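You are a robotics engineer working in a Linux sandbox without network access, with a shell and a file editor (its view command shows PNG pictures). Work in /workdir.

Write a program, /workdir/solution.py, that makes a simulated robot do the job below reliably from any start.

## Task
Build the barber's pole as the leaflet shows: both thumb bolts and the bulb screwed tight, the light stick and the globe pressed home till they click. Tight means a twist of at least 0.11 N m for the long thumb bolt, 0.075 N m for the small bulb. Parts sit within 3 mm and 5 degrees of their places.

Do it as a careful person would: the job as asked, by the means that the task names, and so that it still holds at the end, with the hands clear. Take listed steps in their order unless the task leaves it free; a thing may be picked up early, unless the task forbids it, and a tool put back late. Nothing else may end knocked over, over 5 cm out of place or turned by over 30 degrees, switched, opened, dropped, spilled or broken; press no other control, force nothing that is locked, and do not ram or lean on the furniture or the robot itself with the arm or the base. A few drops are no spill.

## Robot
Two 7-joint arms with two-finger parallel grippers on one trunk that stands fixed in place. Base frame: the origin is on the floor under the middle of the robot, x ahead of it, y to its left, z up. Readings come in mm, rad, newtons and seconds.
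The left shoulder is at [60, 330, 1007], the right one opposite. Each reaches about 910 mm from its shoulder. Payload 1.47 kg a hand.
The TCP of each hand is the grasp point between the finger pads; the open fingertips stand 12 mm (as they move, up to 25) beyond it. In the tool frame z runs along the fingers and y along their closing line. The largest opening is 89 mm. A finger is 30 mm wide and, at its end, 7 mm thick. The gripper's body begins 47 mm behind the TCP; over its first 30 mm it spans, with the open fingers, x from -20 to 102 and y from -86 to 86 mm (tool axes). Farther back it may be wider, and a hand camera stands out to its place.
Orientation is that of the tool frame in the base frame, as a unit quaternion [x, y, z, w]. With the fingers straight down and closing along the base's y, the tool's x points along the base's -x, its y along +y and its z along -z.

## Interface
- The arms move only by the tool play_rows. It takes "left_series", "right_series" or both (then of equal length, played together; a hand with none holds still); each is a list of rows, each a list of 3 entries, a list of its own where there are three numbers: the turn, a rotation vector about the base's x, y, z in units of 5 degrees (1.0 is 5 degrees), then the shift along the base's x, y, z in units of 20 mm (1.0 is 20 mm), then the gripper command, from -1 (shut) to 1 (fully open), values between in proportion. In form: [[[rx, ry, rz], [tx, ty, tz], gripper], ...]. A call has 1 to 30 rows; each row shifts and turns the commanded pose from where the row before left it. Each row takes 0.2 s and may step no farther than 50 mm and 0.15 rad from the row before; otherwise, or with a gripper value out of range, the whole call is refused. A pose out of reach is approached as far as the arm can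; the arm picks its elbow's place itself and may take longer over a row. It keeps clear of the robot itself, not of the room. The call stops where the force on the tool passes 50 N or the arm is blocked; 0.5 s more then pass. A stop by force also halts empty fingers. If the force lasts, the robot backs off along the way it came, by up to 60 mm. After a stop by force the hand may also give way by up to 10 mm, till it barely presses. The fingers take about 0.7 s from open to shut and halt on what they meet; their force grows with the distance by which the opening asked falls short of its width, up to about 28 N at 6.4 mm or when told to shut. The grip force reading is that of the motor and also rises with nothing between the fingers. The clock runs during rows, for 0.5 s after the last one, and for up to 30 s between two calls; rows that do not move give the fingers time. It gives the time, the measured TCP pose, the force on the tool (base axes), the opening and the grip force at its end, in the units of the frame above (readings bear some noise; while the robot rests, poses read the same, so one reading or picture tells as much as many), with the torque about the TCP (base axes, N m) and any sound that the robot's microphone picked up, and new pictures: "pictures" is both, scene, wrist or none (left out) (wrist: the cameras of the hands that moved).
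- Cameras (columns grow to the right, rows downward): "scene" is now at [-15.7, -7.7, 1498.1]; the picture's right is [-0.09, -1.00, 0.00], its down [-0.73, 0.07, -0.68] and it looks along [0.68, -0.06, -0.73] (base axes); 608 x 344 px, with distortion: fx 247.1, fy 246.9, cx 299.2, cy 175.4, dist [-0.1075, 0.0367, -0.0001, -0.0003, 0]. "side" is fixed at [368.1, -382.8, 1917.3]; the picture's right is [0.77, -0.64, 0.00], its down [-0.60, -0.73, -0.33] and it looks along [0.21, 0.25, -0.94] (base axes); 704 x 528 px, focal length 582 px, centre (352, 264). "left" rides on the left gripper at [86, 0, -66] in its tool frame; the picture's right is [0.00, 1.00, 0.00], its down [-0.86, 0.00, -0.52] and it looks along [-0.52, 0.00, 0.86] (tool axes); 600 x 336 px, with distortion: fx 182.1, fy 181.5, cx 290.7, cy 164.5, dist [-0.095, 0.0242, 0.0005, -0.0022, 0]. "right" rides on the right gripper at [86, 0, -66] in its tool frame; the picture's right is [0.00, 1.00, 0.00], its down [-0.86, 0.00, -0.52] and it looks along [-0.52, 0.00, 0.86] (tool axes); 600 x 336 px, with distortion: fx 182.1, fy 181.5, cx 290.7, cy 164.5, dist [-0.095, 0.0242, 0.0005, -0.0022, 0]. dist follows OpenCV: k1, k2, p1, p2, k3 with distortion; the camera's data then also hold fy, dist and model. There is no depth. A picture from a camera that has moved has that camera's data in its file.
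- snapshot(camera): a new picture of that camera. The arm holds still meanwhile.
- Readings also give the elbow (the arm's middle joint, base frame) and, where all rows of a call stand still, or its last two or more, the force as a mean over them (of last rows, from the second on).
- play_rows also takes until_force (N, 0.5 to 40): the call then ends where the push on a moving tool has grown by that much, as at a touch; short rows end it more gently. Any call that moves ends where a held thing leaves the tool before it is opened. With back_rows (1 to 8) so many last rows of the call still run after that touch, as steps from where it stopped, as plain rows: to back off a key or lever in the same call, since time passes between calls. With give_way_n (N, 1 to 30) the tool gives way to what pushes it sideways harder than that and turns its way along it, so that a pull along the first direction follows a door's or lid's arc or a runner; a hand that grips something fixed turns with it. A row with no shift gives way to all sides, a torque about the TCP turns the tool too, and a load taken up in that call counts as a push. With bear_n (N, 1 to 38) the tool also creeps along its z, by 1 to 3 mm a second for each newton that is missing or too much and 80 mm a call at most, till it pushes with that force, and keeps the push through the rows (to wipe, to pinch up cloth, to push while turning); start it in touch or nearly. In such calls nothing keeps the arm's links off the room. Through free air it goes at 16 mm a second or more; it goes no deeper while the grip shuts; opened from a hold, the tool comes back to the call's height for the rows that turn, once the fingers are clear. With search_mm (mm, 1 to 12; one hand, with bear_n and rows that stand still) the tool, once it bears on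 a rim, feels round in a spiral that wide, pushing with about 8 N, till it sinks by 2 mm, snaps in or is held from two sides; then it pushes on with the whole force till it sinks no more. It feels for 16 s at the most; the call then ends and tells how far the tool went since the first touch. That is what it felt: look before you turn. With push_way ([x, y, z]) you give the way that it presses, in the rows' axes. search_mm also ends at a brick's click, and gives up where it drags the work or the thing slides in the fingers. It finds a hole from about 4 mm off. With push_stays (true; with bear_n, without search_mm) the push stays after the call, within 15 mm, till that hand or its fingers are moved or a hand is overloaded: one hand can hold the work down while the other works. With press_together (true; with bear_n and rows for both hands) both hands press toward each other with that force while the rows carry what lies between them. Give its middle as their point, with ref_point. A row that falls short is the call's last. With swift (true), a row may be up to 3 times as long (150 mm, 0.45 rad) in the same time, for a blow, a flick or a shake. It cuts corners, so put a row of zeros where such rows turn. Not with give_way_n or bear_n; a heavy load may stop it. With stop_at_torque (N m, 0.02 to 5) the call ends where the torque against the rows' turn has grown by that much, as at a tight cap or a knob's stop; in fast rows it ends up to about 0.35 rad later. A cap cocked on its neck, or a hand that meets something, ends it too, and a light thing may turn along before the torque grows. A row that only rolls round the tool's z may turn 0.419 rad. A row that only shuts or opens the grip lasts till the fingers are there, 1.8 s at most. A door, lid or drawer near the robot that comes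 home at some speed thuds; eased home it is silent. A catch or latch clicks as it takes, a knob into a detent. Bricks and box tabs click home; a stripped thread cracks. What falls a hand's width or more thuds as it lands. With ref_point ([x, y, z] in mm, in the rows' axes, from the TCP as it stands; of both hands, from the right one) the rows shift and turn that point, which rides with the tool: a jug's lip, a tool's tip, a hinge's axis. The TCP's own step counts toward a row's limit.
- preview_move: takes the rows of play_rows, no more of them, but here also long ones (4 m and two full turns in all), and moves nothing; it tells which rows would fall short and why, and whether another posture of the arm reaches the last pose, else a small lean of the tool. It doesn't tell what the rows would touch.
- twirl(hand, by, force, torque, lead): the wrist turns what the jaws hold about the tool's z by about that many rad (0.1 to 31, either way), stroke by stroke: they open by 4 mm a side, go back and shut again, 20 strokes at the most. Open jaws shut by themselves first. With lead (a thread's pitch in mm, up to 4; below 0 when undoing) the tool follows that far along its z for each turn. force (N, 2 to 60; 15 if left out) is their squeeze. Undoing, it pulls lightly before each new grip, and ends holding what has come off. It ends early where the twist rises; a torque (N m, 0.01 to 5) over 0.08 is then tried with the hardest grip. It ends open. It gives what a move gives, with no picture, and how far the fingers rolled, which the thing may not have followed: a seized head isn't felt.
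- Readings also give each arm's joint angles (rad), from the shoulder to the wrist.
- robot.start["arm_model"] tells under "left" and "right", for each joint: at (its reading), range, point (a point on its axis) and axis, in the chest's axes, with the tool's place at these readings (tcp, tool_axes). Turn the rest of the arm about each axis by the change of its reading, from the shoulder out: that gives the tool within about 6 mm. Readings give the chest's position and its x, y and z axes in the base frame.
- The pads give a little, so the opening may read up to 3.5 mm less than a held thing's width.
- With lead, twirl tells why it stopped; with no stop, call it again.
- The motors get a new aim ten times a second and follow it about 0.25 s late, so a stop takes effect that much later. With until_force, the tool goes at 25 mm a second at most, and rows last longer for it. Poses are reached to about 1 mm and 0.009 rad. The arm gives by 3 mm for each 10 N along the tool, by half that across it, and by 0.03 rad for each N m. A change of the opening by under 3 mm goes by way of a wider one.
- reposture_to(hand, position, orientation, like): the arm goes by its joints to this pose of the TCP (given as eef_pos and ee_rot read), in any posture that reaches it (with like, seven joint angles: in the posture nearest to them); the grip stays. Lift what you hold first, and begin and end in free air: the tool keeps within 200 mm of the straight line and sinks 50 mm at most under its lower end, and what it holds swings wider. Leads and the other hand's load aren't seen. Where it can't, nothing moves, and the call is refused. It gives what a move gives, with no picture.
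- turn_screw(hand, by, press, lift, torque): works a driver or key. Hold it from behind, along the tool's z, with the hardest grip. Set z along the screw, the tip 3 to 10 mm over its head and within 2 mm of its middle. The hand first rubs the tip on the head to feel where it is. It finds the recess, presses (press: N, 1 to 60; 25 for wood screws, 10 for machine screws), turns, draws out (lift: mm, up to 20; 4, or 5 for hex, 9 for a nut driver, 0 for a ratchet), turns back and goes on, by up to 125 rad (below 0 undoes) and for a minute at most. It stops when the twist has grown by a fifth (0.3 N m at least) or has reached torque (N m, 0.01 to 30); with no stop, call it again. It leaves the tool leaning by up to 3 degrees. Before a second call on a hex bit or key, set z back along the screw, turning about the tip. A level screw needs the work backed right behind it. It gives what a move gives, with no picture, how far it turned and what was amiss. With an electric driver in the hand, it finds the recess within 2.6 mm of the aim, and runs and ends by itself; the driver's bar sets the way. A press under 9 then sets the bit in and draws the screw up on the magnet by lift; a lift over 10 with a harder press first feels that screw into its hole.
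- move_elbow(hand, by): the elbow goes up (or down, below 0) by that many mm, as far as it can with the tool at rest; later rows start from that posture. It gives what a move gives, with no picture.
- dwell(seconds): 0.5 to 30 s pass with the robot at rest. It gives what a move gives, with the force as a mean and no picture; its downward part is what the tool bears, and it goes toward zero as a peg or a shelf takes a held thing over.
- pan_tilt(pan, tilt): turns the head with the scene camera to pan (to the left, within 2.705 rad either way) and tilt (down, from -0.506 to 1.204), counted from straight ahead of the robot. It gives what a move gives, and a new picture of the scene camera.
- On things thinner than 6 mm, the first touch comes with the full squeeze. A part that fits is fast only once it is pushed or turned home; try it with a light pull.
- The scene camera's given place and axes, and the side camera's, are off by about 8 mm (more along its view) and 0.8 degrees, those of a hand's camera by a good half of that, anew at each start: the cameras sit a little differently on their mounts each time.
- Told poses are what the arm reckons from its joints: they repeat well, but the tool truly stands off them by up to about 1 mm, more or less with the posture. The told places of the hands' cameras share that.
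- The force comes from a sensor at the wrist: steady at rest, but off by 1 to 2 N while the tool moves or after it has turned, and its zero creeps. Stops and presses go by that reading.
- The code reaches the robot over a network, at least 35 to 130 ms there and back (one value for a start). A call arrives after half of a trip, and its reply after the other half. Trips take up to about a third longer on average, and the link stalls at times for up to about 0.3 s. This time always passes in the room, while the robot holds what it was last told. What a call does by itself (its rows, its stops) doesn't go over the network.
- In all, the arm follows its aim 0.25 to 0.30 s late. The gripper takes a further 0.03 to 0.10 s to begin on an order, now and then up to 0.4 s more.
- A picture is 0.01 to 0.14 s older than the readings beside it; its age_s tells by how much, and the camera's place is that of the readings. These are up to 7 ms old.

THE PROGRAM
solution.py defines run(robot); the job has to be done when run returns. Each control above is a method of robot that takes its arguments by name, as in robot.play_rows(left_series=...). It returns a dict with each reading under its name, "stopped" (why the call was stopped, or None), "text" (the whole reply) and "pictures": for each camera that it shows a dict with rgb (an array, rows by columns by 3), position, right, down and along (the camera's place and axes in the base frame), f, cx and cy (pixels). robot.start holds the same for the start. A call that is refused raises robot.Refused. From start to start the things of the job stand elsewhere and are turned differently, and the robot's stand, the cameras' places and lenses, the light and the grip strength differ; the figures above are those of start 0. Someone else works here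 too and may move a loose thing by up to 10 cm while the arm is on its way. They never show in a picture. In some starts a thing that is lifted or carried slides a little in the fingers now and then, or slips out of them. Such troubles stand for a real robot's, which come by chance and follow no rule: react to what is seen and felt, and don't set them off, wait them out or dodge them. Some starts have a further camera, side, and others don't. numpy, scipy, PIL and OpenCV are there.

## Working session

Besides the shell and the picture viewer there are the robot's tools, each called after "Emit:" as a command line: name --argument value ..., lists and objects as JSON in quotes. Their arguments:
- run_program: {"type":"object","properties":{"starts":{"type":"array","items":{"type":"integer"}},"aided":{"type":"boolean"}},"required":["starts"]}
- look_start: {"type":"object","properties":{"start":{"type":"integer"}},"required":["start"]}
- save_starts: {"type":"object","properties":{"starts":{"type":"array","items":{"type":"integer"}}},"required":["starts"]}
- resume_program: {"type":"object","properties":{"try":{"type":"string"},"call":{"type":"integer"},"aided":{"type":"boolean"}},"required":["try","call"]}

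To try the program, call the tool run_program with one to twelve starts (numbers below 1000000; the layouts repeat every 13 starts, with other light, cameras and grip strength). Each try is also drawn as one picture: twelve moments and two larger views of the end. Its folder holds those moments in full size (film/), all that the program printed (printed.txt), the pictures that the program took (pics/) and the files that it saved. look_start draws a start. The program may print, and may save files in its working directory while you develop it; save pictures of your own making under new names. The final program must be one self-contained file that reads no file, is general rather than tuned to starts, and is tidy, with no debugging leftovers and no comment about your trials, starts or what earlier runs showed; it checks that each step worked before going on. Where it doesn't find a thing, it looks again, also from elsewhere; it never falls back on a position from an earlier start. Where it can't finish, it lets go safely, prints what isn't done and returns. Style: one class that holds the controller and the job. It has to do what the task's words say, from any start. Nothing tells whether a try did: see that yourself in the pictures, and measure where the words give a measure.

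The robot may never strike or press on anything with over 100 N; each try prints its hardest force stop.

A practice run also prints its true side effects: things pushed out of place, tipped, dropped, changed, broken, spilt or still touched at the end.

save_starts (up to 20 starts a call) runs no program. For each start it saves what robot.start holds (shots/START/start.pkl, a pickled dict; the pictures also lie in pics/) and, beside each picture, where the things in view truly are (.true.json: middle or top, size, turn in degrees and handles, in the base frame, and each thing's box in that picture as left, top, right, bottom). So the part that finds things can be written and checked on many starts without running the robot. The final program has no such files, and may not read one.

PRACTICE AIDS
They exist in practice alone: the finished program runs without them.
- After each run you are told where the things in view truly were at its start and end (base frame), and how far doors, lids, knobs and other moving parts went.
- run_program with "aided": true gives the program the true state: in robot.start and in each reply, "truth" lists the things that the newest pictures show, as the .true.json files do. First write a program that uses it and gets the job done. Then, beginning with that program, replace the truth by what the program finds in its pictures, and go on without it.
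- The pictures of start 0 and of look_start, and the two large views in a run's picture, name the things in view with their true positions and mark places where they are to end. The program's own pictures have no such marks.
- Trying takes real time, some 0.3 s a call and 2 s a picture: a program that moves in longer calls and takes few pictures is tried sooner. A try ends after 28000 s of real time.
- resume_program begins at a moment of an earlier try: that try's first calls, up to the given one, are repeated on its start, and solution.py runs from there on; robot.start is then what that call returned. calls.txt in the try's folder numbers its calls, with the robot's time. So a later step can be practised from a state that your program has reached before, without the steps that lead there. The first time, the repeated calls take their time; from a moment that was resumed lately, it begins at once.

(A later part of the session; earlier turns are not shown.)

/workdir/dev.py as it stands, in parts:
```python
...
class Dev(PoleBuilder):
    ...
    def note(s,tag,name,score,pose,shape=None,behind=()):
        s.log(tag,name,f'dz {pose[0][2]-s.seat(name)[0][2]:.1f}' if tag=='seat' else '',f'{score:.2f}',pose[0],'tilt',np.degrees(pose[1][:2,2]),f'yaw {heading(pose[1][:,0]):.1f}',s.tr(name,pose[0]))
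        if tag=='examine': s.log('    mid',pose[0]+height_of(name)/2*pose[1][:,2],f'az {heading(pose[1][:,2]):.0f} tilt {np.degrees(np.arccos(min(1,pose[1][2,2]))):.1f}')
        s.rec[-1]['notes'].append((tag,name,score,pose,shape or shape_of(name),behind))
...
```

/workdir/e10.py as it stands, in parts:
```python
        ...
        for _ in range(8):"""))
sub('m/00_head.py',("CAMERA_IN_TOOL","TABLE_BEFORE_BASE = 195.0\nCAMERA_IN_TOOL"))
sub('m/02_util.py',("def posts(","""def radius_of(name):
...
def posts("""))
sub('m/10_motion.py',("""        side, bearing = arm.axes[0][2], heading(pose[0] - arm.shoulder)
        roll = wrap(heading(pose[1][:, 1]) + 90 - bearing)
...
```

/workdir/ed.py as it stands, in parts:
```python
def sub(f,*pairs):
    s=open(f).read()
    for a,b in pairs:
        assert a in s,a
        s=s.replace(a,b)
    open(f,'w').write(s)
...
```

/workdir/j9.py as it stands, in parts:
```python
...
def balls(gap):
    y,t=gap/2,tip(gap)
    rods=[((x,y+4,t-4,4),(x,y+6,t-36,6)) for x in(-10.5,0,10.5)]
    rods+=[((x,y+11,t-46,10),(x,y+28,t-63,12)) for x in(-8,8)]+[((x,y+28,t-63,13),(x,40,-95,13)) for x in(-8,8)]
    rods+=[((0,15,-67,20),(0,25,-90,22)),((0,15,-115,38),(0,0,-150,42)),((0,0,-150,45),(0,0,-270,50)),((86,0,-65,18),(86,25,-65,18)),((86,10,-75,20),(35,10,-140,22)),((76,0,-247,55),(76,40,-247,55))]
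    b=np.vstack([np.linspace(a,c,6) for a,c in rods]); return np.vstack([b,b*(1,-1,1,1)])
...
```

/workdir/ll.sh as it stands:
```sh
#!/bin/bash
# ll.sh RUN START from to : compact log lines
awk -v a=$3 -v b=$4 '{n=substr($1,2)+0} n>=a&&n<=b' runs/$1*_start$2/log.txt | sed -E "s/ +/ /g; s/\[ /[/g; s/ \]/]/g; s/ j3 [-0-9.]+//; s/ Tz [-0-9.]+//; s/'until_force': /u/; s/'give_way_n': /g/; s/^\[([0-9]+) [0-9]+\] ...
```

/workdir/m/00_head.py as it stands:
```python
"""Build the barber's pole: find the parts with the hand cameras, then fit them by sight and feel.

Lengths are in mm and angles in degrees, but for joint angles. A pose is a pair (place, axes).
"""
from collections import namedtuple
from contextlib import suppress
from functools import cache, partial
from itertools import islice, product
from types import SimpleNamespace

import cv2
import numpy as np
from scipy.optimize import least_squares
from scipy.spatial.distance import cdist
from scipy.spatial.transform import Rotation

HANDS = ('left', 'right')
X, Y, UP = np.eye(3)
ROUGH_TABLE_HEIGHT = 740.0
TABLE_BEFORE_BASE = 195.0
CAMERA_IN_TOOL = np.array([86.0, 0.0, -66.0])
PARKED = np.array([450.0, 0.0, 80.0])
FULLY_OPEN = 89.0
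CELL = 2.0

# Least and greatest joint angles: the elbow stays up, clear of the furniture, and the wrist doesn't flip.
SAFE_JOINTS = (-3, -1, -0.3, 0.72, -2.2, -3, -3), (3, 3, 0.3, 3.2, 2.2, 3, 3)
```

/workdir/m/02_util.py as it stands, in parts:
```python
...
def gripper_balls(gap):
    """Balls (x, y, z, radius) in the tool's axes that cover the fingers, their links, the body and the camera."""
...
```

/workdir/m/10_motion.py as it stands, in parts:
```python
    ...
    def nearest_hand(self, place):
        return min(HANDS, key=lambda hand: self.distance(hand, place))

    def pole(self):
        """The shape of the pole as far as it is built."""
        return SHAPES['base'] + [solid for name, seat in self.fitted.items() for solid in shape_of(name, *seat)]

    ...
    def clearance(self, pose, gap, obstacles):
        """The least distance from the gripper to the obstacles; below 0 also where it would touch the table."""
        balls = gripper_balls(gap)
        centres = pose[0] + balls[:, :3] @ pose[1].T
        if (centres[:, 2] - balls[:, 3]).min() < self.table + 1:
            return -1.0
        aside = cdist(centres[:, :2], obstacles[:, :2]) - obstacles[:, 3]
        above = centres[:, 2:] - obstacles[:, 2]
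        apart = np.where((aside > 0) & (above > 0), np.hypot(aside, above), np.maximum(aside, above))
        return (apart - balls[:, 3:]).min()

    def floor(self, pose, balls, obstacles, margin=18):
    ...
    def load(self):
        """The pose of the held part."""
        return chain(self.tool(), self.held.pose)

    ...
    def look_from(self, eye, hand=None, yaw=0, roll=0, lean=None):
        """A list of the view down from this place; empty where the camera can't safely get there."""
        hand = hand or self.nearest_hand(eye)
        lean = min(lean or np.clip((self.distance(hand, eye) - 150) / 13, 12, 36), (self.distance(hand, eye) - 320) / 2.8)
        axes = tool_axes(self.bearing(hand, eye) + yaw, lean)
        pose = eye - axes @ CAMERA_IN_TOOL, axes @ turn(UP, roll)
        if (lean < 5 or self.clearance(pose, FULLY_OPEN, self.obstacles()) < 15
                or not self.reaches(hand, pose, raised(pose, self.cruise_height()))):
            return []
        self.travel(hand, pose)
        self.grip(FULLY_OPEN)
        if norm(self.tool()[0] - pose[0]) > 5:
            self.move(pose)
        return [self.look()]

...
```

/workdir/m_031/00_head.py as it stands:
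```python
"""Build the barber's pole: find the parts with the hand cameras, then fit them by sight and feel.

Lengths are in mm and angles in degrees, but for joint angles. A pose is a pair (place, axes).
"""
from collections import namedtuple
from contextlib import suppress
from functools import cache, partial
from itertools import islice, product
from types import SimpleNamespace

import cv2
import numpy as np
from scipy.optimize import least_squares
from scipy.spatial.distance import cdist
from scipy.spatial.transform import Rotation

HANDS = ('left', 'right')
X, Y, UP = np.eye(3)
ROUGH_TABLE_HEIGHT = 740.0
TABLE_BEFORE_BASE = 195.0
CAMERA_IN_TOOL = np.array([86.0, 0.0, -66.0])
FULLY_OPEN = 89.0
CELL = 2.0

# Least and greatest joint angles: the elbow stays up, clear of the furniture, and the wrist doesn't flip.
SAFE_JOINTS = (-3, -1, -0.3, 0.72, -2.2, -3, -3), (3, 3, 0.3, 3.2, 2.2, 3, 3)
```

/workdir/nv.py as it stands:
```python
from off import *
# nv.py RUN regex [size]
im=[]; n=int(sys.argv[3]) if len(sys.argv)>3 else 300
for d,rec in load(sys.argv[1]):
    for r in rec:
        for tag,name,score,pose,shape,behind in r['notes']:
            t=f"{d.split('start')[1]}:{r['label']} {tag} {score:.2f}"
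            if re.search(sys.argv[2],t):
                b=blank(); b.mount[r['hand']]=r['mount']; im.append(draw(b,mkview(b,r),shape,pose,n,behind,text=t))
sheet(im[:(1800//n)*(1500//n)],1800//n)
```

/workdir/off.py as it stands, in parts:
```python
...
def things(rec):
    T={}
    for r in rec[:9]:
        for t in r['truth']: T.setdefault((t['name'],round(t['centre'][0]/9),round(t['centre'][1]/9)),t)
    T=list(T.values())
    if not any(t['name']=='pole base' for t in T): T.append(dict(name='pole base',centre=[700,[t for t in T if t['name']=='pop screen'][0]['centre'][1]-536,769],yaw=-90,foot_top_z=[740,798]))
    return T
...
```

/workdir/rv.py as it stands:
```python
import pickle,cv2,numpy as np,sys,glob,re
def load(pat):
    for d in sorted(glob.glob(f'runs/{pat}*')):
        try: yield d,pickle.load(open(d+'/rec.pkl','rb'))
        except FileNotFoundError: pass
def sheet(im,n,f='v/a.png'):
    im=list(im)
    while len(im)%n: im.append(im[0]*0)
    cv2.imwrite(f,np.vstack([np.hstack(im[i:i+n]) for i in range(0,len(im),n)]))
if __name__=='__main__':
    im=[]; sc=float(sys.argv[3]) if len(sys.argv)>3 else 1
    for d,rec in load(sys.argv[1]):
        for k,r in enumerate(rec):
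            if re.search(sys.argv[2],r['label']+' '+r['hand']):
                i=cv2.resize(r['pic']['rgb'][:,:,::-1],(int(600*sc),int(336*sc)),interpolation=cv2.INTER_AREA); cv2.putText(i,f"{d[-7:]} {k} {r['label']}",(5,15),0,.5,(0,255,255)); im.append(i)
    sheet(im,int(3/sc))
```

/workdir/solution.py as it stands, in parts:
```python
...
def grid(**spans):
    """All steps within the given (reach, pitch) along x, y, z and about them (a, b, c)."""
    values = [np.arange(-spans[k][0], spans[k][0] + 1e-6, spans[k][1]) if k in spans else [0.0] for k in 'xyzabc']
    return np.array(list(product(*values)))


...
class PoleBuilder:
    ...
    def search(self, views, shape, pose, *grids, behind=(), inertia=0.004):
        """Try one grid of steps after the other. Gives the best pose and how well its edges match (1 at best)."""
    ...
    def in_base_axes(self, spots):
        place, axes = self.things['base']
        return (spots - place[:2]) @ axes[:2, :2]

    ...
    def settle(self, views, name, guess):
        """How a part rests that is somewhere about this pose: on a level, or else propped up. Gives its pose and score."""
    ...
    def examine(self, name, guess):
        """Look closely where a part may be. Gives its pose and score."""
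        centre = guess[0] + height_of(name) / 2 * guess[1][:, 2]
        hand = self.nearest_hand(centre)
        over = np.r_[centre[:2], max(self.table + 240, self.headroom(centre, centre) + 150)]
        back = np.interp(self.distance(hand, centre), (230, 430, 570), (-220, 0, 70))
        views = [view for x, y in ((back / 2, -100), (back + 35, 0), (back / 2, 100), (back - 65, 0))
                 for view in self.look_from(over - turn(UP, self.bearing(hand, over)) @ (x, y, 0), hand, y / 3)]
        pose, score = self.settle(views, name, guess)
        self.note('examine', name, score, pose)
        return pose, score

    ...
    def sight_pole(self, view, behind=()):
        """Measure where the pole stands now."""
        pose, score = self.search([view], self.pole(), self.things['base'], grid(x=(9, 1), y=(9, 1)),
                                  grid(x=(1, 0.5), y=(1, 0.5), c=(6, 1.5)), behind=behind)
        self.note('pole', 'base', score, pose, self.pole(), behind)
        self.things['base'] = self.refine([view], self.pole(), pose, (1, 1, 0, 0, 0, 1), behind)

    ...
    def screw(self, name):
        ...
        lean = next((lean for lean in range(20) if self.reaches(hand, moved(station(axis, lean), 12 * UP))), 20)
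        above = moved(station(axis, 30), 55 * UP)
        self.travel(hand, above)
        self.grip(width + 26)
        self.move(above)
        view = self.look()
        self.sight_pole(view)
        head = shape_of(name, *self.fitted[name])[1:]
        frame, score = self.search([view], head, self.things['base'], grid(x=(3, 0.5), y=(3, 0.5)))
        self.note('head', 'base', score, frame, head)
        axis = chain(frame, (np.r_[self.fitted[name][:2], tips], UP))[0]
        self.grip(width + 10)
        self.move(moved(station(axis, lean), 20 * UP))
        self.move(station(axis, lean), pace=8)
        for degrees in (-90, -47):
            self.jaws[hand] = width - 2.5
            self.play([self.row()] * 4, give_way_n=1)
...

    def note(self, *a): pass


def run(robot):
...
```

View /workdir/v/a.png

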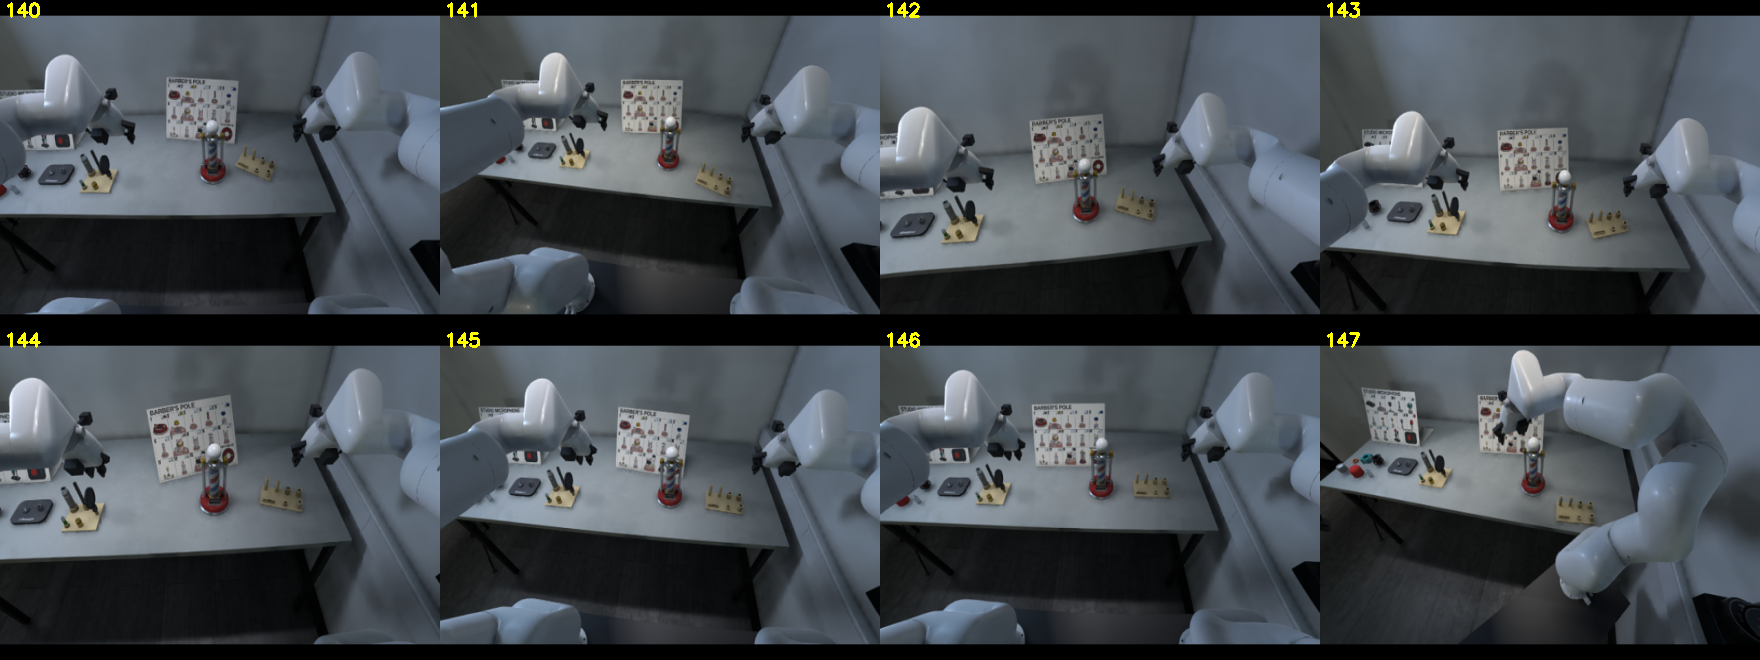

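```bash
cd /workdir; bash ll.sh 033 140 612 621 120; grep -E "^ *(617|618)\b" runs/033_start140/calls.txt | cut -c1-300; cat > t33.py <<'EOF'
from off import *
for pat in sys.argv[1:]:
  for d,rec in load(pat):
    b=[n[3] for r in rec for n in r['notes'] if n[0]=='pole']
    if not b: continue
    b=b[0]; o=[]
    for r in rec:
        B=gripper_balls(round(r['gap'])); c=(r['pose'][0]+B[:,:3]@r['pose'][1].T-b[0])@b[1]; k=(c[:,1]-B[:,3]).argmin(); o.append((round(c[k,1]-B[k,3]),r['label'],c[k].round()[[0,2]]))
    o.sort(key=lambda a:a[0]); print(d[5:],*o[0],'|',*o[1][:2])
EOF
python t33.py 033 032 031 | sort -k2,2n | head -8
```

```text
612 r [551.7 -394.6 1037.3] F [-0.1 0 -0.6] gap 88.8 0.1 
613  r repo [436.4 -475.3 1037.2] F [0.1 0.2 -0.3] gap 88.8 0.0 
614 r [438 -474.5 884.9] F [0.1 -0.3 -0.4] gap 88.8 0.1 
616 r [437.3 -475 1037.5] F [0.2 0.2 0.3] gap 88.8 0.1 
617  r repo [466 -568.5 1036.1] F [-3.4 7.3 1.4] gap 88.8 0.2 HARD stopped (right hand): the force on the tool passed it
618 r [469.4 -568.3 1030.5] F [-0.7 1.5 0.1] gap 88.8 0.0 HARD stopped in row 2 (right hand): the force on the tool pass
620 r [469.4 -567.9 1038.7] F [0.1 1.5 -0.3] gap 88.8 0.0 
621  r repo [542.9 -515.9 1037.5] F [0 0.3 -0.5] gap 88.8 0.1 
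617 1058.7 s reposture_to
618 1059.6 s play_rows
033_start140 -660 619 bulb [-251.  343.] | -635 568 bulb
031_start113 -644 651 globe [-76. 173.] | -581 702 globe
031_start117 -618 950 globe [-73. 172.] | -572 1000 globe
031_start122 -598 761 plate [-238.  358.] | -490 677 plate
031_start118 -594 558 pillar 1 [-94. 264.] | -519 606 pillar 1
033_start144 -592 326 pillar 1 [-93. 264.] | -475 330 pillar 1
032_start130 -571 929 bolt 2 [-103.  173.] | -571 945 bolt 2
032_start135 -555 418 pillar 2 [-74. 447.] | -545 648 bolt 2
```

```bash
cd /workdir; cat > e.py <<'EOF'
from ed import *
sub('m/00_head.py',("TABLE_BEFORE_BASE = 195.0\n","TABLE_BEFORE_BASE = 195.0\nWALL_RIGHT_OF_BASE = 645.0\n"))
sub('m/10_motion.py',
('''"""The least distance from the gripper to the obstacles; below 0 also where it would touch the table."""''',
 '''"""The least distance from the gripper to the obstacles and the wall; below 0 also where it meets the table."""'''),
("        return (apart - balls[:, 3:]).min()\n","""        return (np.minimum(apart.min(1), self.off_wall(centres)) - balls[:, 3]).min()

    def off_wall(self, places):
        return self.in_base_axes(places[..., :2])[..., 1] + WALL_RIGHT_OF_BASE
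"""),
("        hand = hand or self.nearest_hand(eye)\n","        eye = eye + max(0, 160 - self.off_wall(eye)) * self.things['base'][1][:, 1]\n        hand = hand or self.nearest_hand(eye)\n"))
EOF
python e.py; cat > final.py <<'EOF'
import glob,re
s=''.join(open(f).read() for f in sorted(glob.glob('m/*.py')))
s=re.sub(r'(?m)^ *self\.note\(.*\n','',s).replace('\n    def note(self, *a): pass\n','')
for a,b in (("pose, score = self.search([view], self.pole()","pose, _ = self.search([view], self.pole()"),
  ("                                  grid(x=(1, 0.5), y=(1, 0.5), c=(6, 1.5))","                              grid(x=(1, 0.5), y=(1, 0.5), c=(6, 1.5))"),
  ("frame, score = self.search([view], head","frame, _ = self.search([view], head"),
  ("        pose, score = self.settle(views, name, guess)\n        return pose, score\n","        return self.settle(views, name, guess)\n")):
    assert a in s,a; s=s.replace(a,b)
open('solution.py','w').write(s)
EOF
python final.py; python -c "import solution"; grep -c "" solution.py; grep -n "note\b" solution.py; cat m/*.py dev.py > solution.py; python -c "import solution"; bash ll.sh 033 141 503 527 110 | grep -v "u3"
```

```text
1528
1132:        """See that a part still stands where it is thought to be, and note its exact place."""
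503 hold bolt 1 0.00 [600.2 -113.4 743.3] tilt [-14.7 55.3] yaw 104.1 
504 l [556.2 48.2 828.9] F [0 -0.4 -0.8] gap 19.6 28.0 foot [-99.4 -124.3 62.7] 
505 l [557.3 48.5 1208.5] F [0.5 -0.2 -1.5] gap 19.6 27.9 foot [-97.9 -123.9 442.1] 
506 REFUSED reposture_to it found no way there; nothing moved
506  l repo [557.3 48.5 1208.5] F [0.5 -0.2 -1.5] gap 19.6 27.9 foot [-97.9 -123.9 442.1] 
507  l repo [576 56.6 1207.5] F [-0.1 0.2 -0.9] gap 19.6 27.6 foot [-119.2 -117.5 422.4] 
508  l repo [594.8 63.8 1208.3] F [0.2 0 -0.9] gap 19.6 27.5 foot [-132.3 -84.1 372.4] 
509  l repo [613.3 72.8 1207.3] F [0.2 -0.5 -0.9] gap 19.6 28.0 foot [-112.3 -15.3 318.5] 
510  l repo [632.8 79.9 1207.3] F [0.3 -0.3 -0.4] gap 19.6 27.6 foot [-49.7 64.1 298.4] 
511 l {u10} [632.7 79.3 1129.6] F [0.1 0.1 1.7] gap 19.6 28.0 foot [-49 62.6 220.8] 
513 l [541.3 117.3 977.6] F [-0.1 0.3 -0.9] gap 19.6 28.5 foot [-142 99.6 68.7] 
514 l {u10} [541.8 117.4 981.9] F [-0.1 -0.1 -0.4] gap 19.6 28.3 foot [-140.2 100.1 73.1] 
515 sag bolt 1 -0.23 [561.4 110.6 740.1] tilt [-0.4 0] yaw -20.7 
516 l [542.3 117.4 938.8] F [0.3 0.1 -0.9] gap 19.6 28.0 foot [-139.5 99.8 30.3] 
517 l [632.2 79.6 1127.4] F [0.2 0 -1.4] gap 19.6 28.4 foot [-49.9 62.5 218.8] 
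518 l {u10} [632.5 79.1 1130.3] F [0.2 0.7 -0.8] gap 19.6 28.5 foot [-49 62.2 221.8] 
519 hold bolt 1 0.55 [651 72.3 962.1] tilt [-0.3 0.1] yaw -20.6 
520  r repo [564.6 -172.1 1069.7] F [-0.2 0.3 0.3] gap 88.8 0.1 
522  r repo [509.5 -330 1087.6] F [-0.7 -0.3 0.1] gap 88.8 0.1 
522 tilt bolt 1 0.36 [652.9 71.6 962.1] tilt [-0.3 0.1] yaw -20.6 
522 pole base 0.36 [700.3 11.9 740.3] tilt [0 0] yaw -0.4 
522 mouth base 0.00 [700.1 11.3 740.3] tilt [0 0] yaw 0.2 
523 l {u5} [683 63.2 1124.3] F [-0.1 0 -0.4] gap 19.6 28.3 foot [1.5 44.9 215.8] 
```

Emit:
run_program --starts '[148,149,150,151,152,153,154,155]'

```text
start 148: the program ran to its end; ended at 1040 s after 600 calls; force stops 0; side effects: none; picture: runs/034_start148/film.png
truly, at the start (base frame, mm): drive ring middle [649.0, -129.0, 750.0], turned -35.0 degrees; striped drum middle [538.0, 166.0, 799.0], turned -66.0 degrees; top bush middle [554.0, 321.0, 748.0], turned -30.0 degrees; clear tube middle [807.0, 436.0, 815.0], turned 110.0 degrees; brass collar middle [632.0, 332.0, 749.0], turned 94.0 degrees; hollow pillar middle [739.0, -300.0, 820.0], turned -80.0 degrees; hollow pillar middle [749.0, -351.0, 820.0], turned -80.0 degrees; pole crown middle [670.0, 188.0, 759.0], turned 147.0 degrees; name plate middle [660.0, -229.0, 766.0], turned -80.0 degrees; light stick middle [686.0, -363.0, 813.0], turned -80.0 degrees; long thumb bolt middle [721.0, -198.0, 835.0], turned -80.0 degrees; long thumb bolt middle [730.0, -249.0, 835.0], turned -80.0 degrees; small bulb middle [559.0, -34.0, 761.0], turned -8.0 degrees; white globe middle [862.0, -90.0, 772.0], turned 129.0 degrees; pomade tin middle [132.0, -500.0, 1119.0], turned 180.0 degrees; pomade tin lid middle [132.0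, -500.0, 1127.0], turned 180.0 degrees
truly, at the end (base frame, mm): drive ring middle [705.0, 14.0, 793.0], turned -42.0 degrees; striped drum middle [705.0, 14.0, 847.0], turned -83.0 degrees; top bush middle [705.0, 14.0, 908.0], turned -67.0 degrees; clear tube middle [705.0, 13.0, 851.0], turned 63.0 degrees; brass collar middle [705.0, 14.0, 785.0], turned 60.0 degrees; hollow pillar middle [700.0, -32.0, 855.0], turned -47.0 degrees; hollow pillar middle [711.0, 58.0, 855.0], turned -86.0 degrees; pole crown middle [705.0, 13.0, 939.0], turned 83.0 degrees; name plate middle [661.0, 19.0, 793.0], turned -97.0 degrees; light stick middle [705.0, 13.0, 847.0], turned -56.0 degrees; long thumb bolt middle [700.0, -32.0, 865.0], turned -83.0 degrees; long thumb bolt middle [710.0, 58.0, 865.0], turned -93.0 degrees; small bulb middle [705.0, 13.0, 966.0], turned -15.0 degrees; white globe middle [705.0, 13.0, 976.0], turned 138.0 degrees; pop screen middle [660.0, 546.0, 824.0], turned -90.0 degrees; pole parts stand middle [702.0, -280.0, 774.0], turned -80.0 degrees
end {'stick': 14}

start 149: the program ran to its end; ended at 1173 s after 662 calls; force stops 0; side effects: none; picture: runs/034_start149/film.png
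truly, at the start (base frame, mm): drive ring middle [774.0, 307.0, 750.0], turned 105.0 degrees; striped drum middle [701.0, 81.0, 799.0], turned 168.0 degrees; top bush middle [575.0, 63.0, 748.0], turned 32.0 degrees; clear tube middle [561.0, 271.0, 815.0], turned 28.0 degrees; brass collar middle [700.0, 178.0, 749.0], turned 108.0 degrees; hollow pillar middle [648.0, -397.0, 820.0], turned -90.0 degrees; hollow pillar middle [647.0, -449.0, 820.0], turned -90.0 degrees; pole crown middle [548.0, -129.0, 759.0], turned 169.0 degrees; name plate middle [582.0, -313.0, 766.0], turned -90.0 degrees; light stick middle [583.0, -449.0, 813.0], turned -90.0 degrees; long thumb bolt middle [648.0, -293.0, 835.0], turned -90.0 degrees; long thumb bolt middle [648.0, -345.0, 835.0], turned -90.0 degrees; small bulb middle [843.0, -141.0, 761.0], turned 27.0 degrees; white globe middle [791.0, -342.0, 772.0], turned 35.0 degrees; pop screen middle [660.0, 446.0, 824.0], turned -90.0 degrees
truly, at the end (base frame, mm): drive ring middle [700.0, -90.0, 793.0], turned 4.0 degrees; striped drum middle [700.0, -90.0, 847.0], turned 157.0 degrees; top bush middle [700.0, -90.0, 908.0], turned 12.0 degrees; clear tube middle [700.0, -89.0, 851.0], turned 8.0 degrees; brass collar middle [700.0, -89.0, 785.0], turned 90.0 degrees; hollow pillar middle [699.0, -135.0, 855.0], turned -50.0 degrees; hollow pillar middle [700.0, -44.0, 855.0], turned -80.0 degrees; pole crown middle [700.0, -90.0, 939.0], turned 90.0 degrees; name plate middle [655.0, -90.0, 793.0], turned -90.0 degrees; light stick middle [700.0, -90.0, 847.0], turned -60.0 degrees; long thumb bolt middle [700.0, -135.0, 865.0], turned -84.0 degrees; long thumb bolt middle [700.0, -45.0, 865.0], turned -100.0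 degrees; small bulb middle [700.0, -90.0, 966.0], turned 16.0 degrees; white globe middle [700.0, -90.0, 976.0], turned 74.0 degrees; pop screen middle [660.0, 446.0, 824.0], turned -90.0 degrees; pole parts stand middle [615.0, -370.0, 774.0], turned -90.0 degrees
the ring is not where it was
end {'plate': 13}

start 150: the program ran to its end; ended at 1136 s after 620 calls; force stops 0; side effects: none; picture: runs/034_start150/film.png
truly, at the start (base frame, mm): drive ring middle [712.0, 343.0, 750.0], turned -139.0 degrees; striped drum middle [550.0, 287.0, 799.0], turned 178.0 degrees; top bush middle [850.0, 250.0, 748.0], turned 152.0 degrees; clear tube middle [590.0, 110.0, 815.0], turned 81.0 degrees; brass collar middle [643.0, 264.0, 749.0], turned 6.0 degrees; hollow pillar middle [713.0, -331.0, 820.0], turned -87.0 degrees; hollow pillar middle [715.0, -383.0, 820.0], turned -87.0 degrees; pole crown middle [750.0, 111.0, 759.0], turned 21.0 degrees; name plate middle [643.0, -250.0, 766.0], turned -87.0 degrees; light stick middle [651.0, -386.0, 813.0], turned -87.0 degrees; long thumb bolt middle [708.0, -227.0, 835.0], turned -87.0 degrees; long thumb bolt middle [710.0, -279.0, 835.0], turned -87.0 degrees; small bulb middle [556.0, -191.0, 761.0], turned 93.0 degrees; white globe middle [873.0, -317.0, 772.0], turned 46.0 degrees; pomade tin lid middle [132.0, -550.0, 1127.0], turned 180.0 degrees; pole base middle [700.0, -40.0, 769.0], turned -90.0 degrees
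truly, at the end (base frame, mm): drive ring middle [699.0, -40.0, 793.0], turned -158.0 degrees; striped drum middle [700.0, -40.0, 847.0], turned 149.0 degrees; top bush middle [700.0, -40.0, 908.0], turned 133.0 degrees; clear tube middle [700.0, -40.0, 851.0], turned 72.0 degrees; brass collar middle [700.0, -40.0, 785.0], turned -16.0 degrees; hollow pillar middle [699.0, -85.0, 855.0], turned -40.0 degrees; hollow pillar middle [700.0, 5.0, 855.0], turned -80.0 degrees; pole crown middle [700.0, -40.0, 939.0], turned 90.0 degrees; name plate middle [655.0, -41.0, 793.0], turned -90.0 degrees; light stick middle [700.0, -40.0, 847.0], turned -59.0 degrees; long thumb bolt middle [700.0, -85.0, 865.0], turned -109.0 degrees; long thumb bolt middle [700.0, 5.0, 865.0], turned -87.0 degrees; small bulb middle [700.0, -40.0, 966.0], turned 93.0 degrees; white globe middle [700.0, -40.0, 976.0], turned 76.0 degrees; pop screen middle [660.0, 496.0, 824.0], turned -90.0 degrees; pole parts stand middle [679.0, -307.0, 774.0], turned -87.0 degrees
end {'tube': 17, 'globe': 15, 'plate': 13}

start 151: the program ran to its end; ended at 742 s after 433 calls; force stops 0; side effects: none; picture: runs/034_start151/film.png
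truly, at the start (base frame, mm): drive ring middle [579.0, -52.0, 750.0], turned 124.0 degrees; striped drum middle [671.0, 75.0, 799.0], turned -165.0 degrees; top bush middle [632.0, 313.0, 748.0], turned 13.0 degrees; clear tube middle [789.0, 328.0, 815.0], turned 11.0 degrees; brass collar middle [621.0, 223.0, 749.0], turned -20.0 degrees; hollow pillar middle [691.0, -316.0, 820.0], turned -90.0 degrees; hollow pillar middle [690.0, -368.0, 820.0], turned -90.0 degrees; pole crown middle [576.0, 84.0, 759.0], turned -85.0 degrees; name plate middle [625.0, -232.0, 766.0], turned -90.0 degrees; light stick middle [626.0, -368.0, 813.0], turned -90.0 degrees; long thumb bolt middle [691.0, -212.0, 835.0], turned -90.0 degrees; long thumb bolt middle [691.0, -264.0, 835.0], turned -90.0 degrees; small bulb middle [807.0, -365.0, 761.0], turned -154.0 degrees; white globe middle [548.0, -191.0, 772.0], turned 63.0 degrees; pole parts stand middle [658.0, -290.0, 774.0], turned -90.0 degrees; pole base middle [700.0, -90.0, 769.0], turned -90.0 degrees
truly, at the end (base frame, mm): drive ring middle [700.0, -90.0, 793.0], turned 114.0 degrees; striped drum middle [701.0, -90.0, 847.0], turned -176.0 degrees; top bush middle [700.0, -91.0, 908.0], turned -16.0 degrees; clear tube middle [700.0, -90.0, 851.0], turned -19.0 degrees; brass collar middle [701.0, -90.0, 785.0], turned -42.0 degrees; hollow pillar middle [699.0, -135.0, 855.0], turned -49.0 degrees; hollow pillar middle [700.0, -46.0, 855.0], turned -91.0 degrees; pole crown middle [700.0, -91.0, 939.0], turned -91.0 degrees; name plate middle [625.0, -232.0, 766.0], turned -90.0 degrees; light stick middle [700.0, -90.0, 847.0], turned -83.0 degrees; long thumb bolt middle [685.0, -137.0, 865.0],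 turned -88.0 degrees; long thumb bolt middle [700.0, -45.0, 869.0], turned -83.0 degrees; small bulb middle [807.0, -365.0, 761.0], turned -154.0 degrees; white globe middle [548.0, -191.0, 772.0], turned 63.0 degrees; pop screen middle [660.0, 446.0, 824.0], turned -90.0 degrees; square post middle [690.0, 504.0, 819.0], turned -90.0 degrees
Stopped: there is no way to take the bolt 2. Not done: fit the bolt 2, fit the bulb, fit the globe, fit the plate, tighten the bolt 1, tighten the bolt 2, tighten the bulb
end {'bolt 2': 13}

start 152: the program ran to its end; ended at 1355 s after 801 calls; force stops 0; side effects: none; picture: runs/034_start152/film.png
truly, at the start (base frame, mm): drive ring middle [593.0, 316.0, 750.0], turned -179.0 degrees; striped drum middle [567.0, 177.0, 799.0], turned 166.0 degrees; top bush middle [578.0, 90.0, 748.0], turned 152.0 degrees; clear tube middle [540.0, 248.0, 815.0], turned -116.0 degrees; brass collar middle [694.0, 442.0, 749.0], turned 21.0 degrees; hollow pillar middle [738.0, -226.0, 820.0], turned -86.0 degrees; hollow pillar middle [741.0, -278.0, 820.0], turned -86.0 degrees; pole crown middle [717.0, 204.0, 759.0], turned -67.0 degrees; name plate middle [666.0, -147.0, 766.0], turned -86.0 degrees; light stick middle [678.0, -283.0, 813.0], turned -86.0 degrees; long thumb bolt middle [730.0, -122.0, 835.0], turned -86.0 degrees; long thumb bolt middle [734.0, -174.0, 835.0], turned -86.0 degrees; small bulb middle [876.0, -269.0, 761.0], turned 171.0 degrees; white globe middle [723.0, -442.0, 772.0], turned -6.0 degrees; pole base middle [700.0, 10.0, 769.0], turned -90.0 degrees; pole parts stand middle [703.0, -202.0, 774.0], turned -86.0 degrees
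truly, at the end (base frame, mm): drive ring middle [700.0, 10.0, 793.0], turned -120.0 degrees; striped drum middle [700.0, 10.0, 847.0], turned 146.0 degrees; top bush middle [700.0, 10.0, 908.0], turned 141.0 degrees; clear tube middle [700.0, 9.0, 851.0], turned -137.0 degrees; brass collar middle [700.0, 9.0, 785.0], turned -42.0 degrees; hollow pillar middle [700.0, -35.0, 855.0], turned -41.0 degrees; hollow pillar middle [701.0, 55.0, 855.0], turned -90.0 degrees; pole crown middle [700.0, 10.0, 939.0], turned -91.0 degrees; name plate middle [655.0, 10.0, 793.0], turned -91.0 degrees; light stick middle [700.0, 10.0, 847.0], turned -60.0 degrees; long thumb bolt middle [700.0, -35.0, 865.0], turned -97.0 degrees; long thumb bolt middle [700.0, 55.0, 865.0], turned -86.0 degrees; small bulb middle [700.0, 10.0, 966.0], turned -159.0 degrees; white globe middle [700.0, 10.0, 976.0], turned 45.0 degrees; pop screen middle [660.0, 546.0, 824.0], turned -90.0 degrees; pole parts stand middle [703.0, -202.0, 774.0], turned -86.0 degrees
the plate does not go into its place
end {'plate': 90}

start 153: the program ran to its end; ended at 998 s after 556 calls; force stops 0; side effects: none; picture: runs/034_start153/film.png
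truly, at the start (base frame, mm): drive ring middle [586.0, 307.0, 750.0], turned 97.0 degrees; striped drum middle [719.0, 345.0, 799.0], turned -14.0 degrees; top bush middle [817.0, -1.0, 748.0], turned 34.0 degrees; clear tube middle [590.0, 396.0, 815.0], turned 109.0 degrees; brass collar middle [588.0, 189.0, 749.0], turned 75.0 degrees; hollow pillar middle [749.0, -257.0, 820.0], turned -119.0 degrees; hollow pillar middle [724.0, -302.0, 820.0], turned -119.0 degrees; pole crown middle [726.0, 153.0, 759.0], turned 164.0 degrees; name plate middle [731.0, -152.0, 766.0], turned -119.0 degrees; light stick middle [667.0, -272.0, 813.0], turned -119.0 degrees; long thumb bolt middle [799.0, -166.0, 835.0], turned -119.0 degrees; long thumb bolt middle [774.0, -211.0, 835.0], turned -119.0 degrees; small bulb middle [607.0, -436.0, 761.0], turned 21.0 degrees; white globe middle [589.0, -332.0, 772.0], turned -179.0 degrees; pole parts stand middle [732.0, -218.0, 774.0], turned -119.0 degrees
truly, at the end (base frame, mm): drive ring middle [699.0, 10.0, 793.0], turned 56.0 degrees; striped drum middle [699.0, 9.0, 847.0], turned -44.0 degrees; top bush middle [699.0, 9.0, 908.0], turned 26.0 degrees; clear tube middle [700.0, 9.0, 851.0], turned 71.0 degrees; brass collar middle [699.0, 9.0, 785.0], turned 53.0 degrees; hollow pillar middle [699.0, -36.0, 855.0], turned -41.0 degrees; hollow pillar middle [700.0, 55.0, 855.0], turned -121.0 degrees; pole crown middle [700.0, 9.0, 939.0], turned 89.0 degrees; name plate middle [731.0, -152.0, 766.0], turned -119.0 degrees; light stick middle [700.0, 10.0, 847.0], turned -89.0 degrees; long thumb bolt middle [699.0, -35.0, 865.0], turned -131.0 degrees; long thumb bolt middle [700.0, 55.0, 865.0], turned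 -93.0 degrees; small bulb middle [648.0, -339.0, 751.0], turned -23.0 degrees; white globe middle [589.0, -332.0, 772.0], turned -179.0 degrees; pop screen middle [660.0, 546.0, 824.0], turned -90.0 degrees; pole parts stand middle [732.0, -218.0, 774.0], turned -119.0 degrees
the bulb is not where it was
Stopped: there is no way to take the bulb. Not done: fit the bulb, fit the globe, fit the plate, tighten the bulb
end {}

start 154: the program ran to its end; ended at 1103 s after 618 calls; force stops 0; side effects: none; picture: runs/034_start154/film.png
truly, at the start (base frame, mm): drive ring middle [707.0, 243.0, 750.0], turned -150.0 degrees; striped drum middle [786.0, 238.0, 799.0], turned 126.0 degrees; top bush middle [625.0, 321.0, 748.0], turned -47.0 degrees; clear tube middle [678.0, 455.0, 815.0], turned -68.0 degrees; brass collar middle [540.0, 334.0, 749.0], turned 120.0 degrees; hollow pillar middle [607.0, -293.0, 820.0], turned -111.0 degrees; hollow pillar middle [589.0, -342.0, 820.0], turned -111.0 degrees; pole crown middle [591.0, 161.0, 759.0], turned 119.0 degrees; name plate middle [575.0, -191.0, 766.0], turned -111.0 degrees; light stick middle [529.0, -319.0, 813.0], turned -111.0 degrees; long thumb bolt middle [644.0, -196.0, 835.0], turned -111.0 degrees; long thumb bolt middle [626.0, -245.0, 835.0], turned -111.0 degrees; small bulb middle [853.0, -228.0, 761.0], turned -49.0 degrees; white globe middle [549.0, -60.0, 772.0], turned -154.0 degrees; pole parts stand middle [586.0, -257.0, 774.0], turned -111.0 degrees; pomade tin middle [132.0, -500.0, 1119.0], turned 180.0 degrees
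truly, at the end (base frame, mm): drive ring middle [700.0, 10.0, 793.0], turned -156.0 degrees; striped drum middle [700.0, 11.0, 847.0], turned 105.0 degrees; top bush middle [700.0, 10.0, 908.0], turned -76.0 degrees; clear tube middle [701.0, 10.0, 851.0], turned -139.0 degrees; brass collar middle [701.0, 10.0, 785.0], turned 116.0 degrees; hollow pillar middle [699.0, -35.0, 855.0], turned -42.0 degrees; hollow pillar middle [701.0, 55.0, 855.0], turned -110.0 degrees; pole crown middle [700.0, 9.0, 939.0], turned 89.0 degrees; name plate middle [655.0, 10.0, 793.0], turned -91.0 degrees; light stick middle [700.0, 10.0, 847.0], turned -71.0 degrees; long thumb bolt middle [699.0, -35.0, 865.0], turned -168.0 degrees; long thumb bolt middle [701.0, 55.0, 865.0], turned -98.0 degrees; small bulb middle [700.0, 9.0, 966.0], turned -29.0 degrees; white globe middle [700.0, 9.0, 976.0], turned -144.0 degrees; pole parts stand middle [586.0, -257.0, 774.0], turned -111.0 degrees; pop screen middle [660.0, 546.0, 824.0], turned -90.0 degrees
the bolt 2 slipped from the fingers
end {'bolt 2': 13}

start 155: the program ran to its end; ended at 1147 s after 668 calls; force stops 0; side effects: none; picture: runs/034_start155/film.png
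truly, at the start (base frame, mm): drive ring middle [616.0, 284.0, 750.0], turned -88.0 degrees; striped drum middle [539.0, 42.0, 799.0], turned 72.0 degrees; top bush middle [634.0, 219.0, 748.0], turned -159.0 degrees; clear tube middle [821.0, 309.0, 815.0], turned -84.0 degrees; brass collar middle [572.0, 118.0, 749.0], turned -75.0 degrees; hollow pillar middle [710.0, -333.0, 820.0], turned -115.0 degrees; hollow pillar middle [688.0, -381.0, 820.0], turned -115.0 degrees; pole crown middle [727.0, 112.0, 759.0], turned 131.0 degrees; name plate middle [685.0, -229.0, 766.0], turned -115.0 degrees; light stick middle [630.0, -354.0, 813.0], turned -115.0 degrees; long thumb bolt middle [754.0, -239.0, 835.0], turned -115.0 degrees; long thumb bolt middle [732.0, -286.0, 835.0], turned -115.0 degrees; small bulb middle [580.0, -68.0, 761.0], turned 43.0 degrees; white globe middle [545.0, -233.0, 772.0], turned 153.0 degrees; pomade tin middle [132.0, -550.0, 1119.0], turned 180.0 degrees; pomade tin lid middle [132.0, -550.0, 1127.0], turned 180.0 degrees
truly, at the end (base frame, mm): drive ring middle [700.0, -40.0, 793.0], turned -109.0 degrees; striped drum middle [700.0, -39.0, 847.0], turned 71.0 degrees; top bush middle [700.0, -40.0, 908.0], turned -179.0 degrees; clear tube middle [700.0, -40.0, 851.0], turned -115.0 degrees; brass collar middle [700.0, -40.0, 785.0], turned -88.0 degrees; hollow pillar middle [700.0, -86.0, 855.0], turned -50.0 degrees; hollow pillar middle [700.0, 5.0, 855.0], turned -110.0 degrees; pole crown middle [700.0, -40.0, 939.0], turned 89.0 degrees; name plate middle [655.0, -39.0, 793.0], turned -91.0 degrees; light stick middle [700.0, -40.0, 847.0], turned -90.0 degrees; long thumb bolt middle [700.0, -85.0, 865.0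], turned -116.0 degrees; long thumb bolt middle [701.0, 5.0, 865.0], turned -93.0 degrees; small bulb middle [700.0, -40.0, 966.0], turned 43.0 degrees; white globe middle [700.0, -40.0, 976.0], turned -178.0 degrees; pop screen middle [660.0, 496.0, 824.0], turned -90.0 degrees; pole parts stand middle [691.0, -295.0, 774.0], turned -115.0 degrees
the crown slipped from the fingers
end {}
```

```bash
cd /workdir; n=$(grep "PLAN bolt 2" runs/034_start151/log.txt | head -1 | sed -E 's/^\[([0-9]+).*/\1/'); bash ll.sh 034 151 $((n+4)) $((n+34)) 130; grep -E "examine|mid" runs/034_start151/log.txt | sed -E 's/ +/ /g' | cut -c1-110; python nv.py 034 '^(151:.* bolt 2 (hold|sight|seat)|153:.* bulb (sight|exam))' 260
```

```text
384 r {u10} [684.1 -213.1 970.9] F [0.2 0.2 -0.2] gap 60.0 0.0 
385 sight bolt 2 0.67 [690 -213.3 749] tilt [0 0] yaw -0.2 
386 r [684.1 -213.1 971.2] F [0 0.2 -0.1] gap 33.9 0.1 
387 r {u4} [686 -214.1 945.4] F [0.1 -0.2 0.3] gap 33.9 0.0 
388 r {u4} [686 -214.1 916] F [-0.2 -0.2 0.1] gap 33.9 0.1 
389 sight bolt 2 0.65 [690.3 -213.3 749] tilt [0 0] yaw -0.2 
390 r [686.3 -214.1 916.3] F [0.3 -0.5 -0.3] gap 19.1 27.2 
391 hold bolt 2 0.00 [690.5 -215.1 749] tilt [-0.1 0.4] yaw -0.2 
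392 r [643.7 -156.2 1123.9] F [0 0 -0.7] gap 19.1 28.1 foot [-49.8 -64.7 217.3] 
393 r {u10} [644 -156.7 1123.5] F [0.2 -0.2 -0.7] gap 19.1 28.8 foot [-49.8 -63.4 216.9] 
395 r [579.3 0.6 923.4] F [0.9 -1.6 4.6] gap 21.5 27.4 foot [-114 92.9 16.8] 
396 r [554.9 54.8 978.1] F [0.6 -0.4 -0.6] gap 19.7 28.5 foot [-140.7 149.2 71.4] 
397 r {u10} [554.4 56.7 980.4] F [-0.3 -0.3 -1] gap 19.7 27.9 foot [-141.2 151.1 73.7] 
398 r {u3} [555.4 56.7 929.1] F [0.5 0.1 0.6] gap 19.7 28.0 foot [-139.4 151.1 22.5] STOP
398 sag bolt 2 22.46 [558.8 59.5 761.8] tilt [-0.1 -0.1] yaw 31.2 
399 r [554.8 56.5 960.1] F [0.3 0.4 -0.4] gap 19.7 27.9 foot [-140.6 151 31] 
400 r [641 -146.5 1141.8] F [0.1 0.4 -0.2] gap 19.7 27.5 foot [-53.4 -53.1 212.7] 
401 r [644.7 -156.3 1144.9] F [0.3 0.4 -0.5] gap 19.7 28.1 foot [-49.8 -63.1 215.8] 
402 r {u10} [644.1 -156.7 1146.5] F [-0.3 0 -0.7] gap 19.7 27.9 foot [-48.4 -63.5 217.4] 
403 hold bolt 2 0.58 [649.2 -154.2 956.8] tilt [-0.5 -0.1] yaw 9.8 
403 pole base 0.40 [698 -90.8 739.3] tilt [0 0] yaw -0.1 
403 mouth base 0.00 [698 -91.4 739.3] tilt [0 0] yaw -0.9 
404 r {u5} [694.3 -138.6 1144.3] F [0 -0.1 -1] gap 19.7 27.8 foot [0.6 -45.1 215.2] 
405 r {u3} [694 -138.7 1137.3] F [0.3 -0.1 -0.6] gap 19.7 28.1 foot [-0.1 -45.6 208.2] 
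406 r {u3} [694.2 -138.7 1133] F [0 0.2 -0.8] gap 19.7 27.5 foot [0.1 -45.6 203.9] 
407 r {u3} [693.2 -138.6 1128.7] F [0 -0.1 -0.6] gap 19.7 27.7 foot [-0.9 -45.5 199.6] 
408 r {u3} [693.5 -138.8 1018.2] F [-0.1 -0.2 -0.4] gap 19.7 27.7 foot [-0.9 -45.7 89.1] 
409 r {u3} [693.8 -138.7 990.2] F [-0.3 -0.1 -1.1] gap 19.7 27.9 foot [-0.6 -45.7 61.1] 
410 r [693.8 -138.7 990.5] F [-0.2 0 -0.4] gap 23.5 0.0 
411 r [693.5 -138.4 1035.6] F [-0.3 -0.2 -0.3] gap 23.5 0.1 
412  r repo [568.1 -174.7 1037.9] F [-0.2 0 -0.4] gap 23.5 0.1 
413 r [568.4 -174.7 1037.4] F [-0.2 -0.1 0] gap 88.4 0.1 
414 r [568.2 -175.1 977.1] F [-0.2 0.1 -0.3] gap 88.4 0.1 
[431 734] examine bolt 2 0.52 [ 682.4 -137.8 780.5] tilt [0. 0.] yaw -9.7 
[431 734] mid [ 682.5 -137.8 867. ] az 32 tilt 0.0
```

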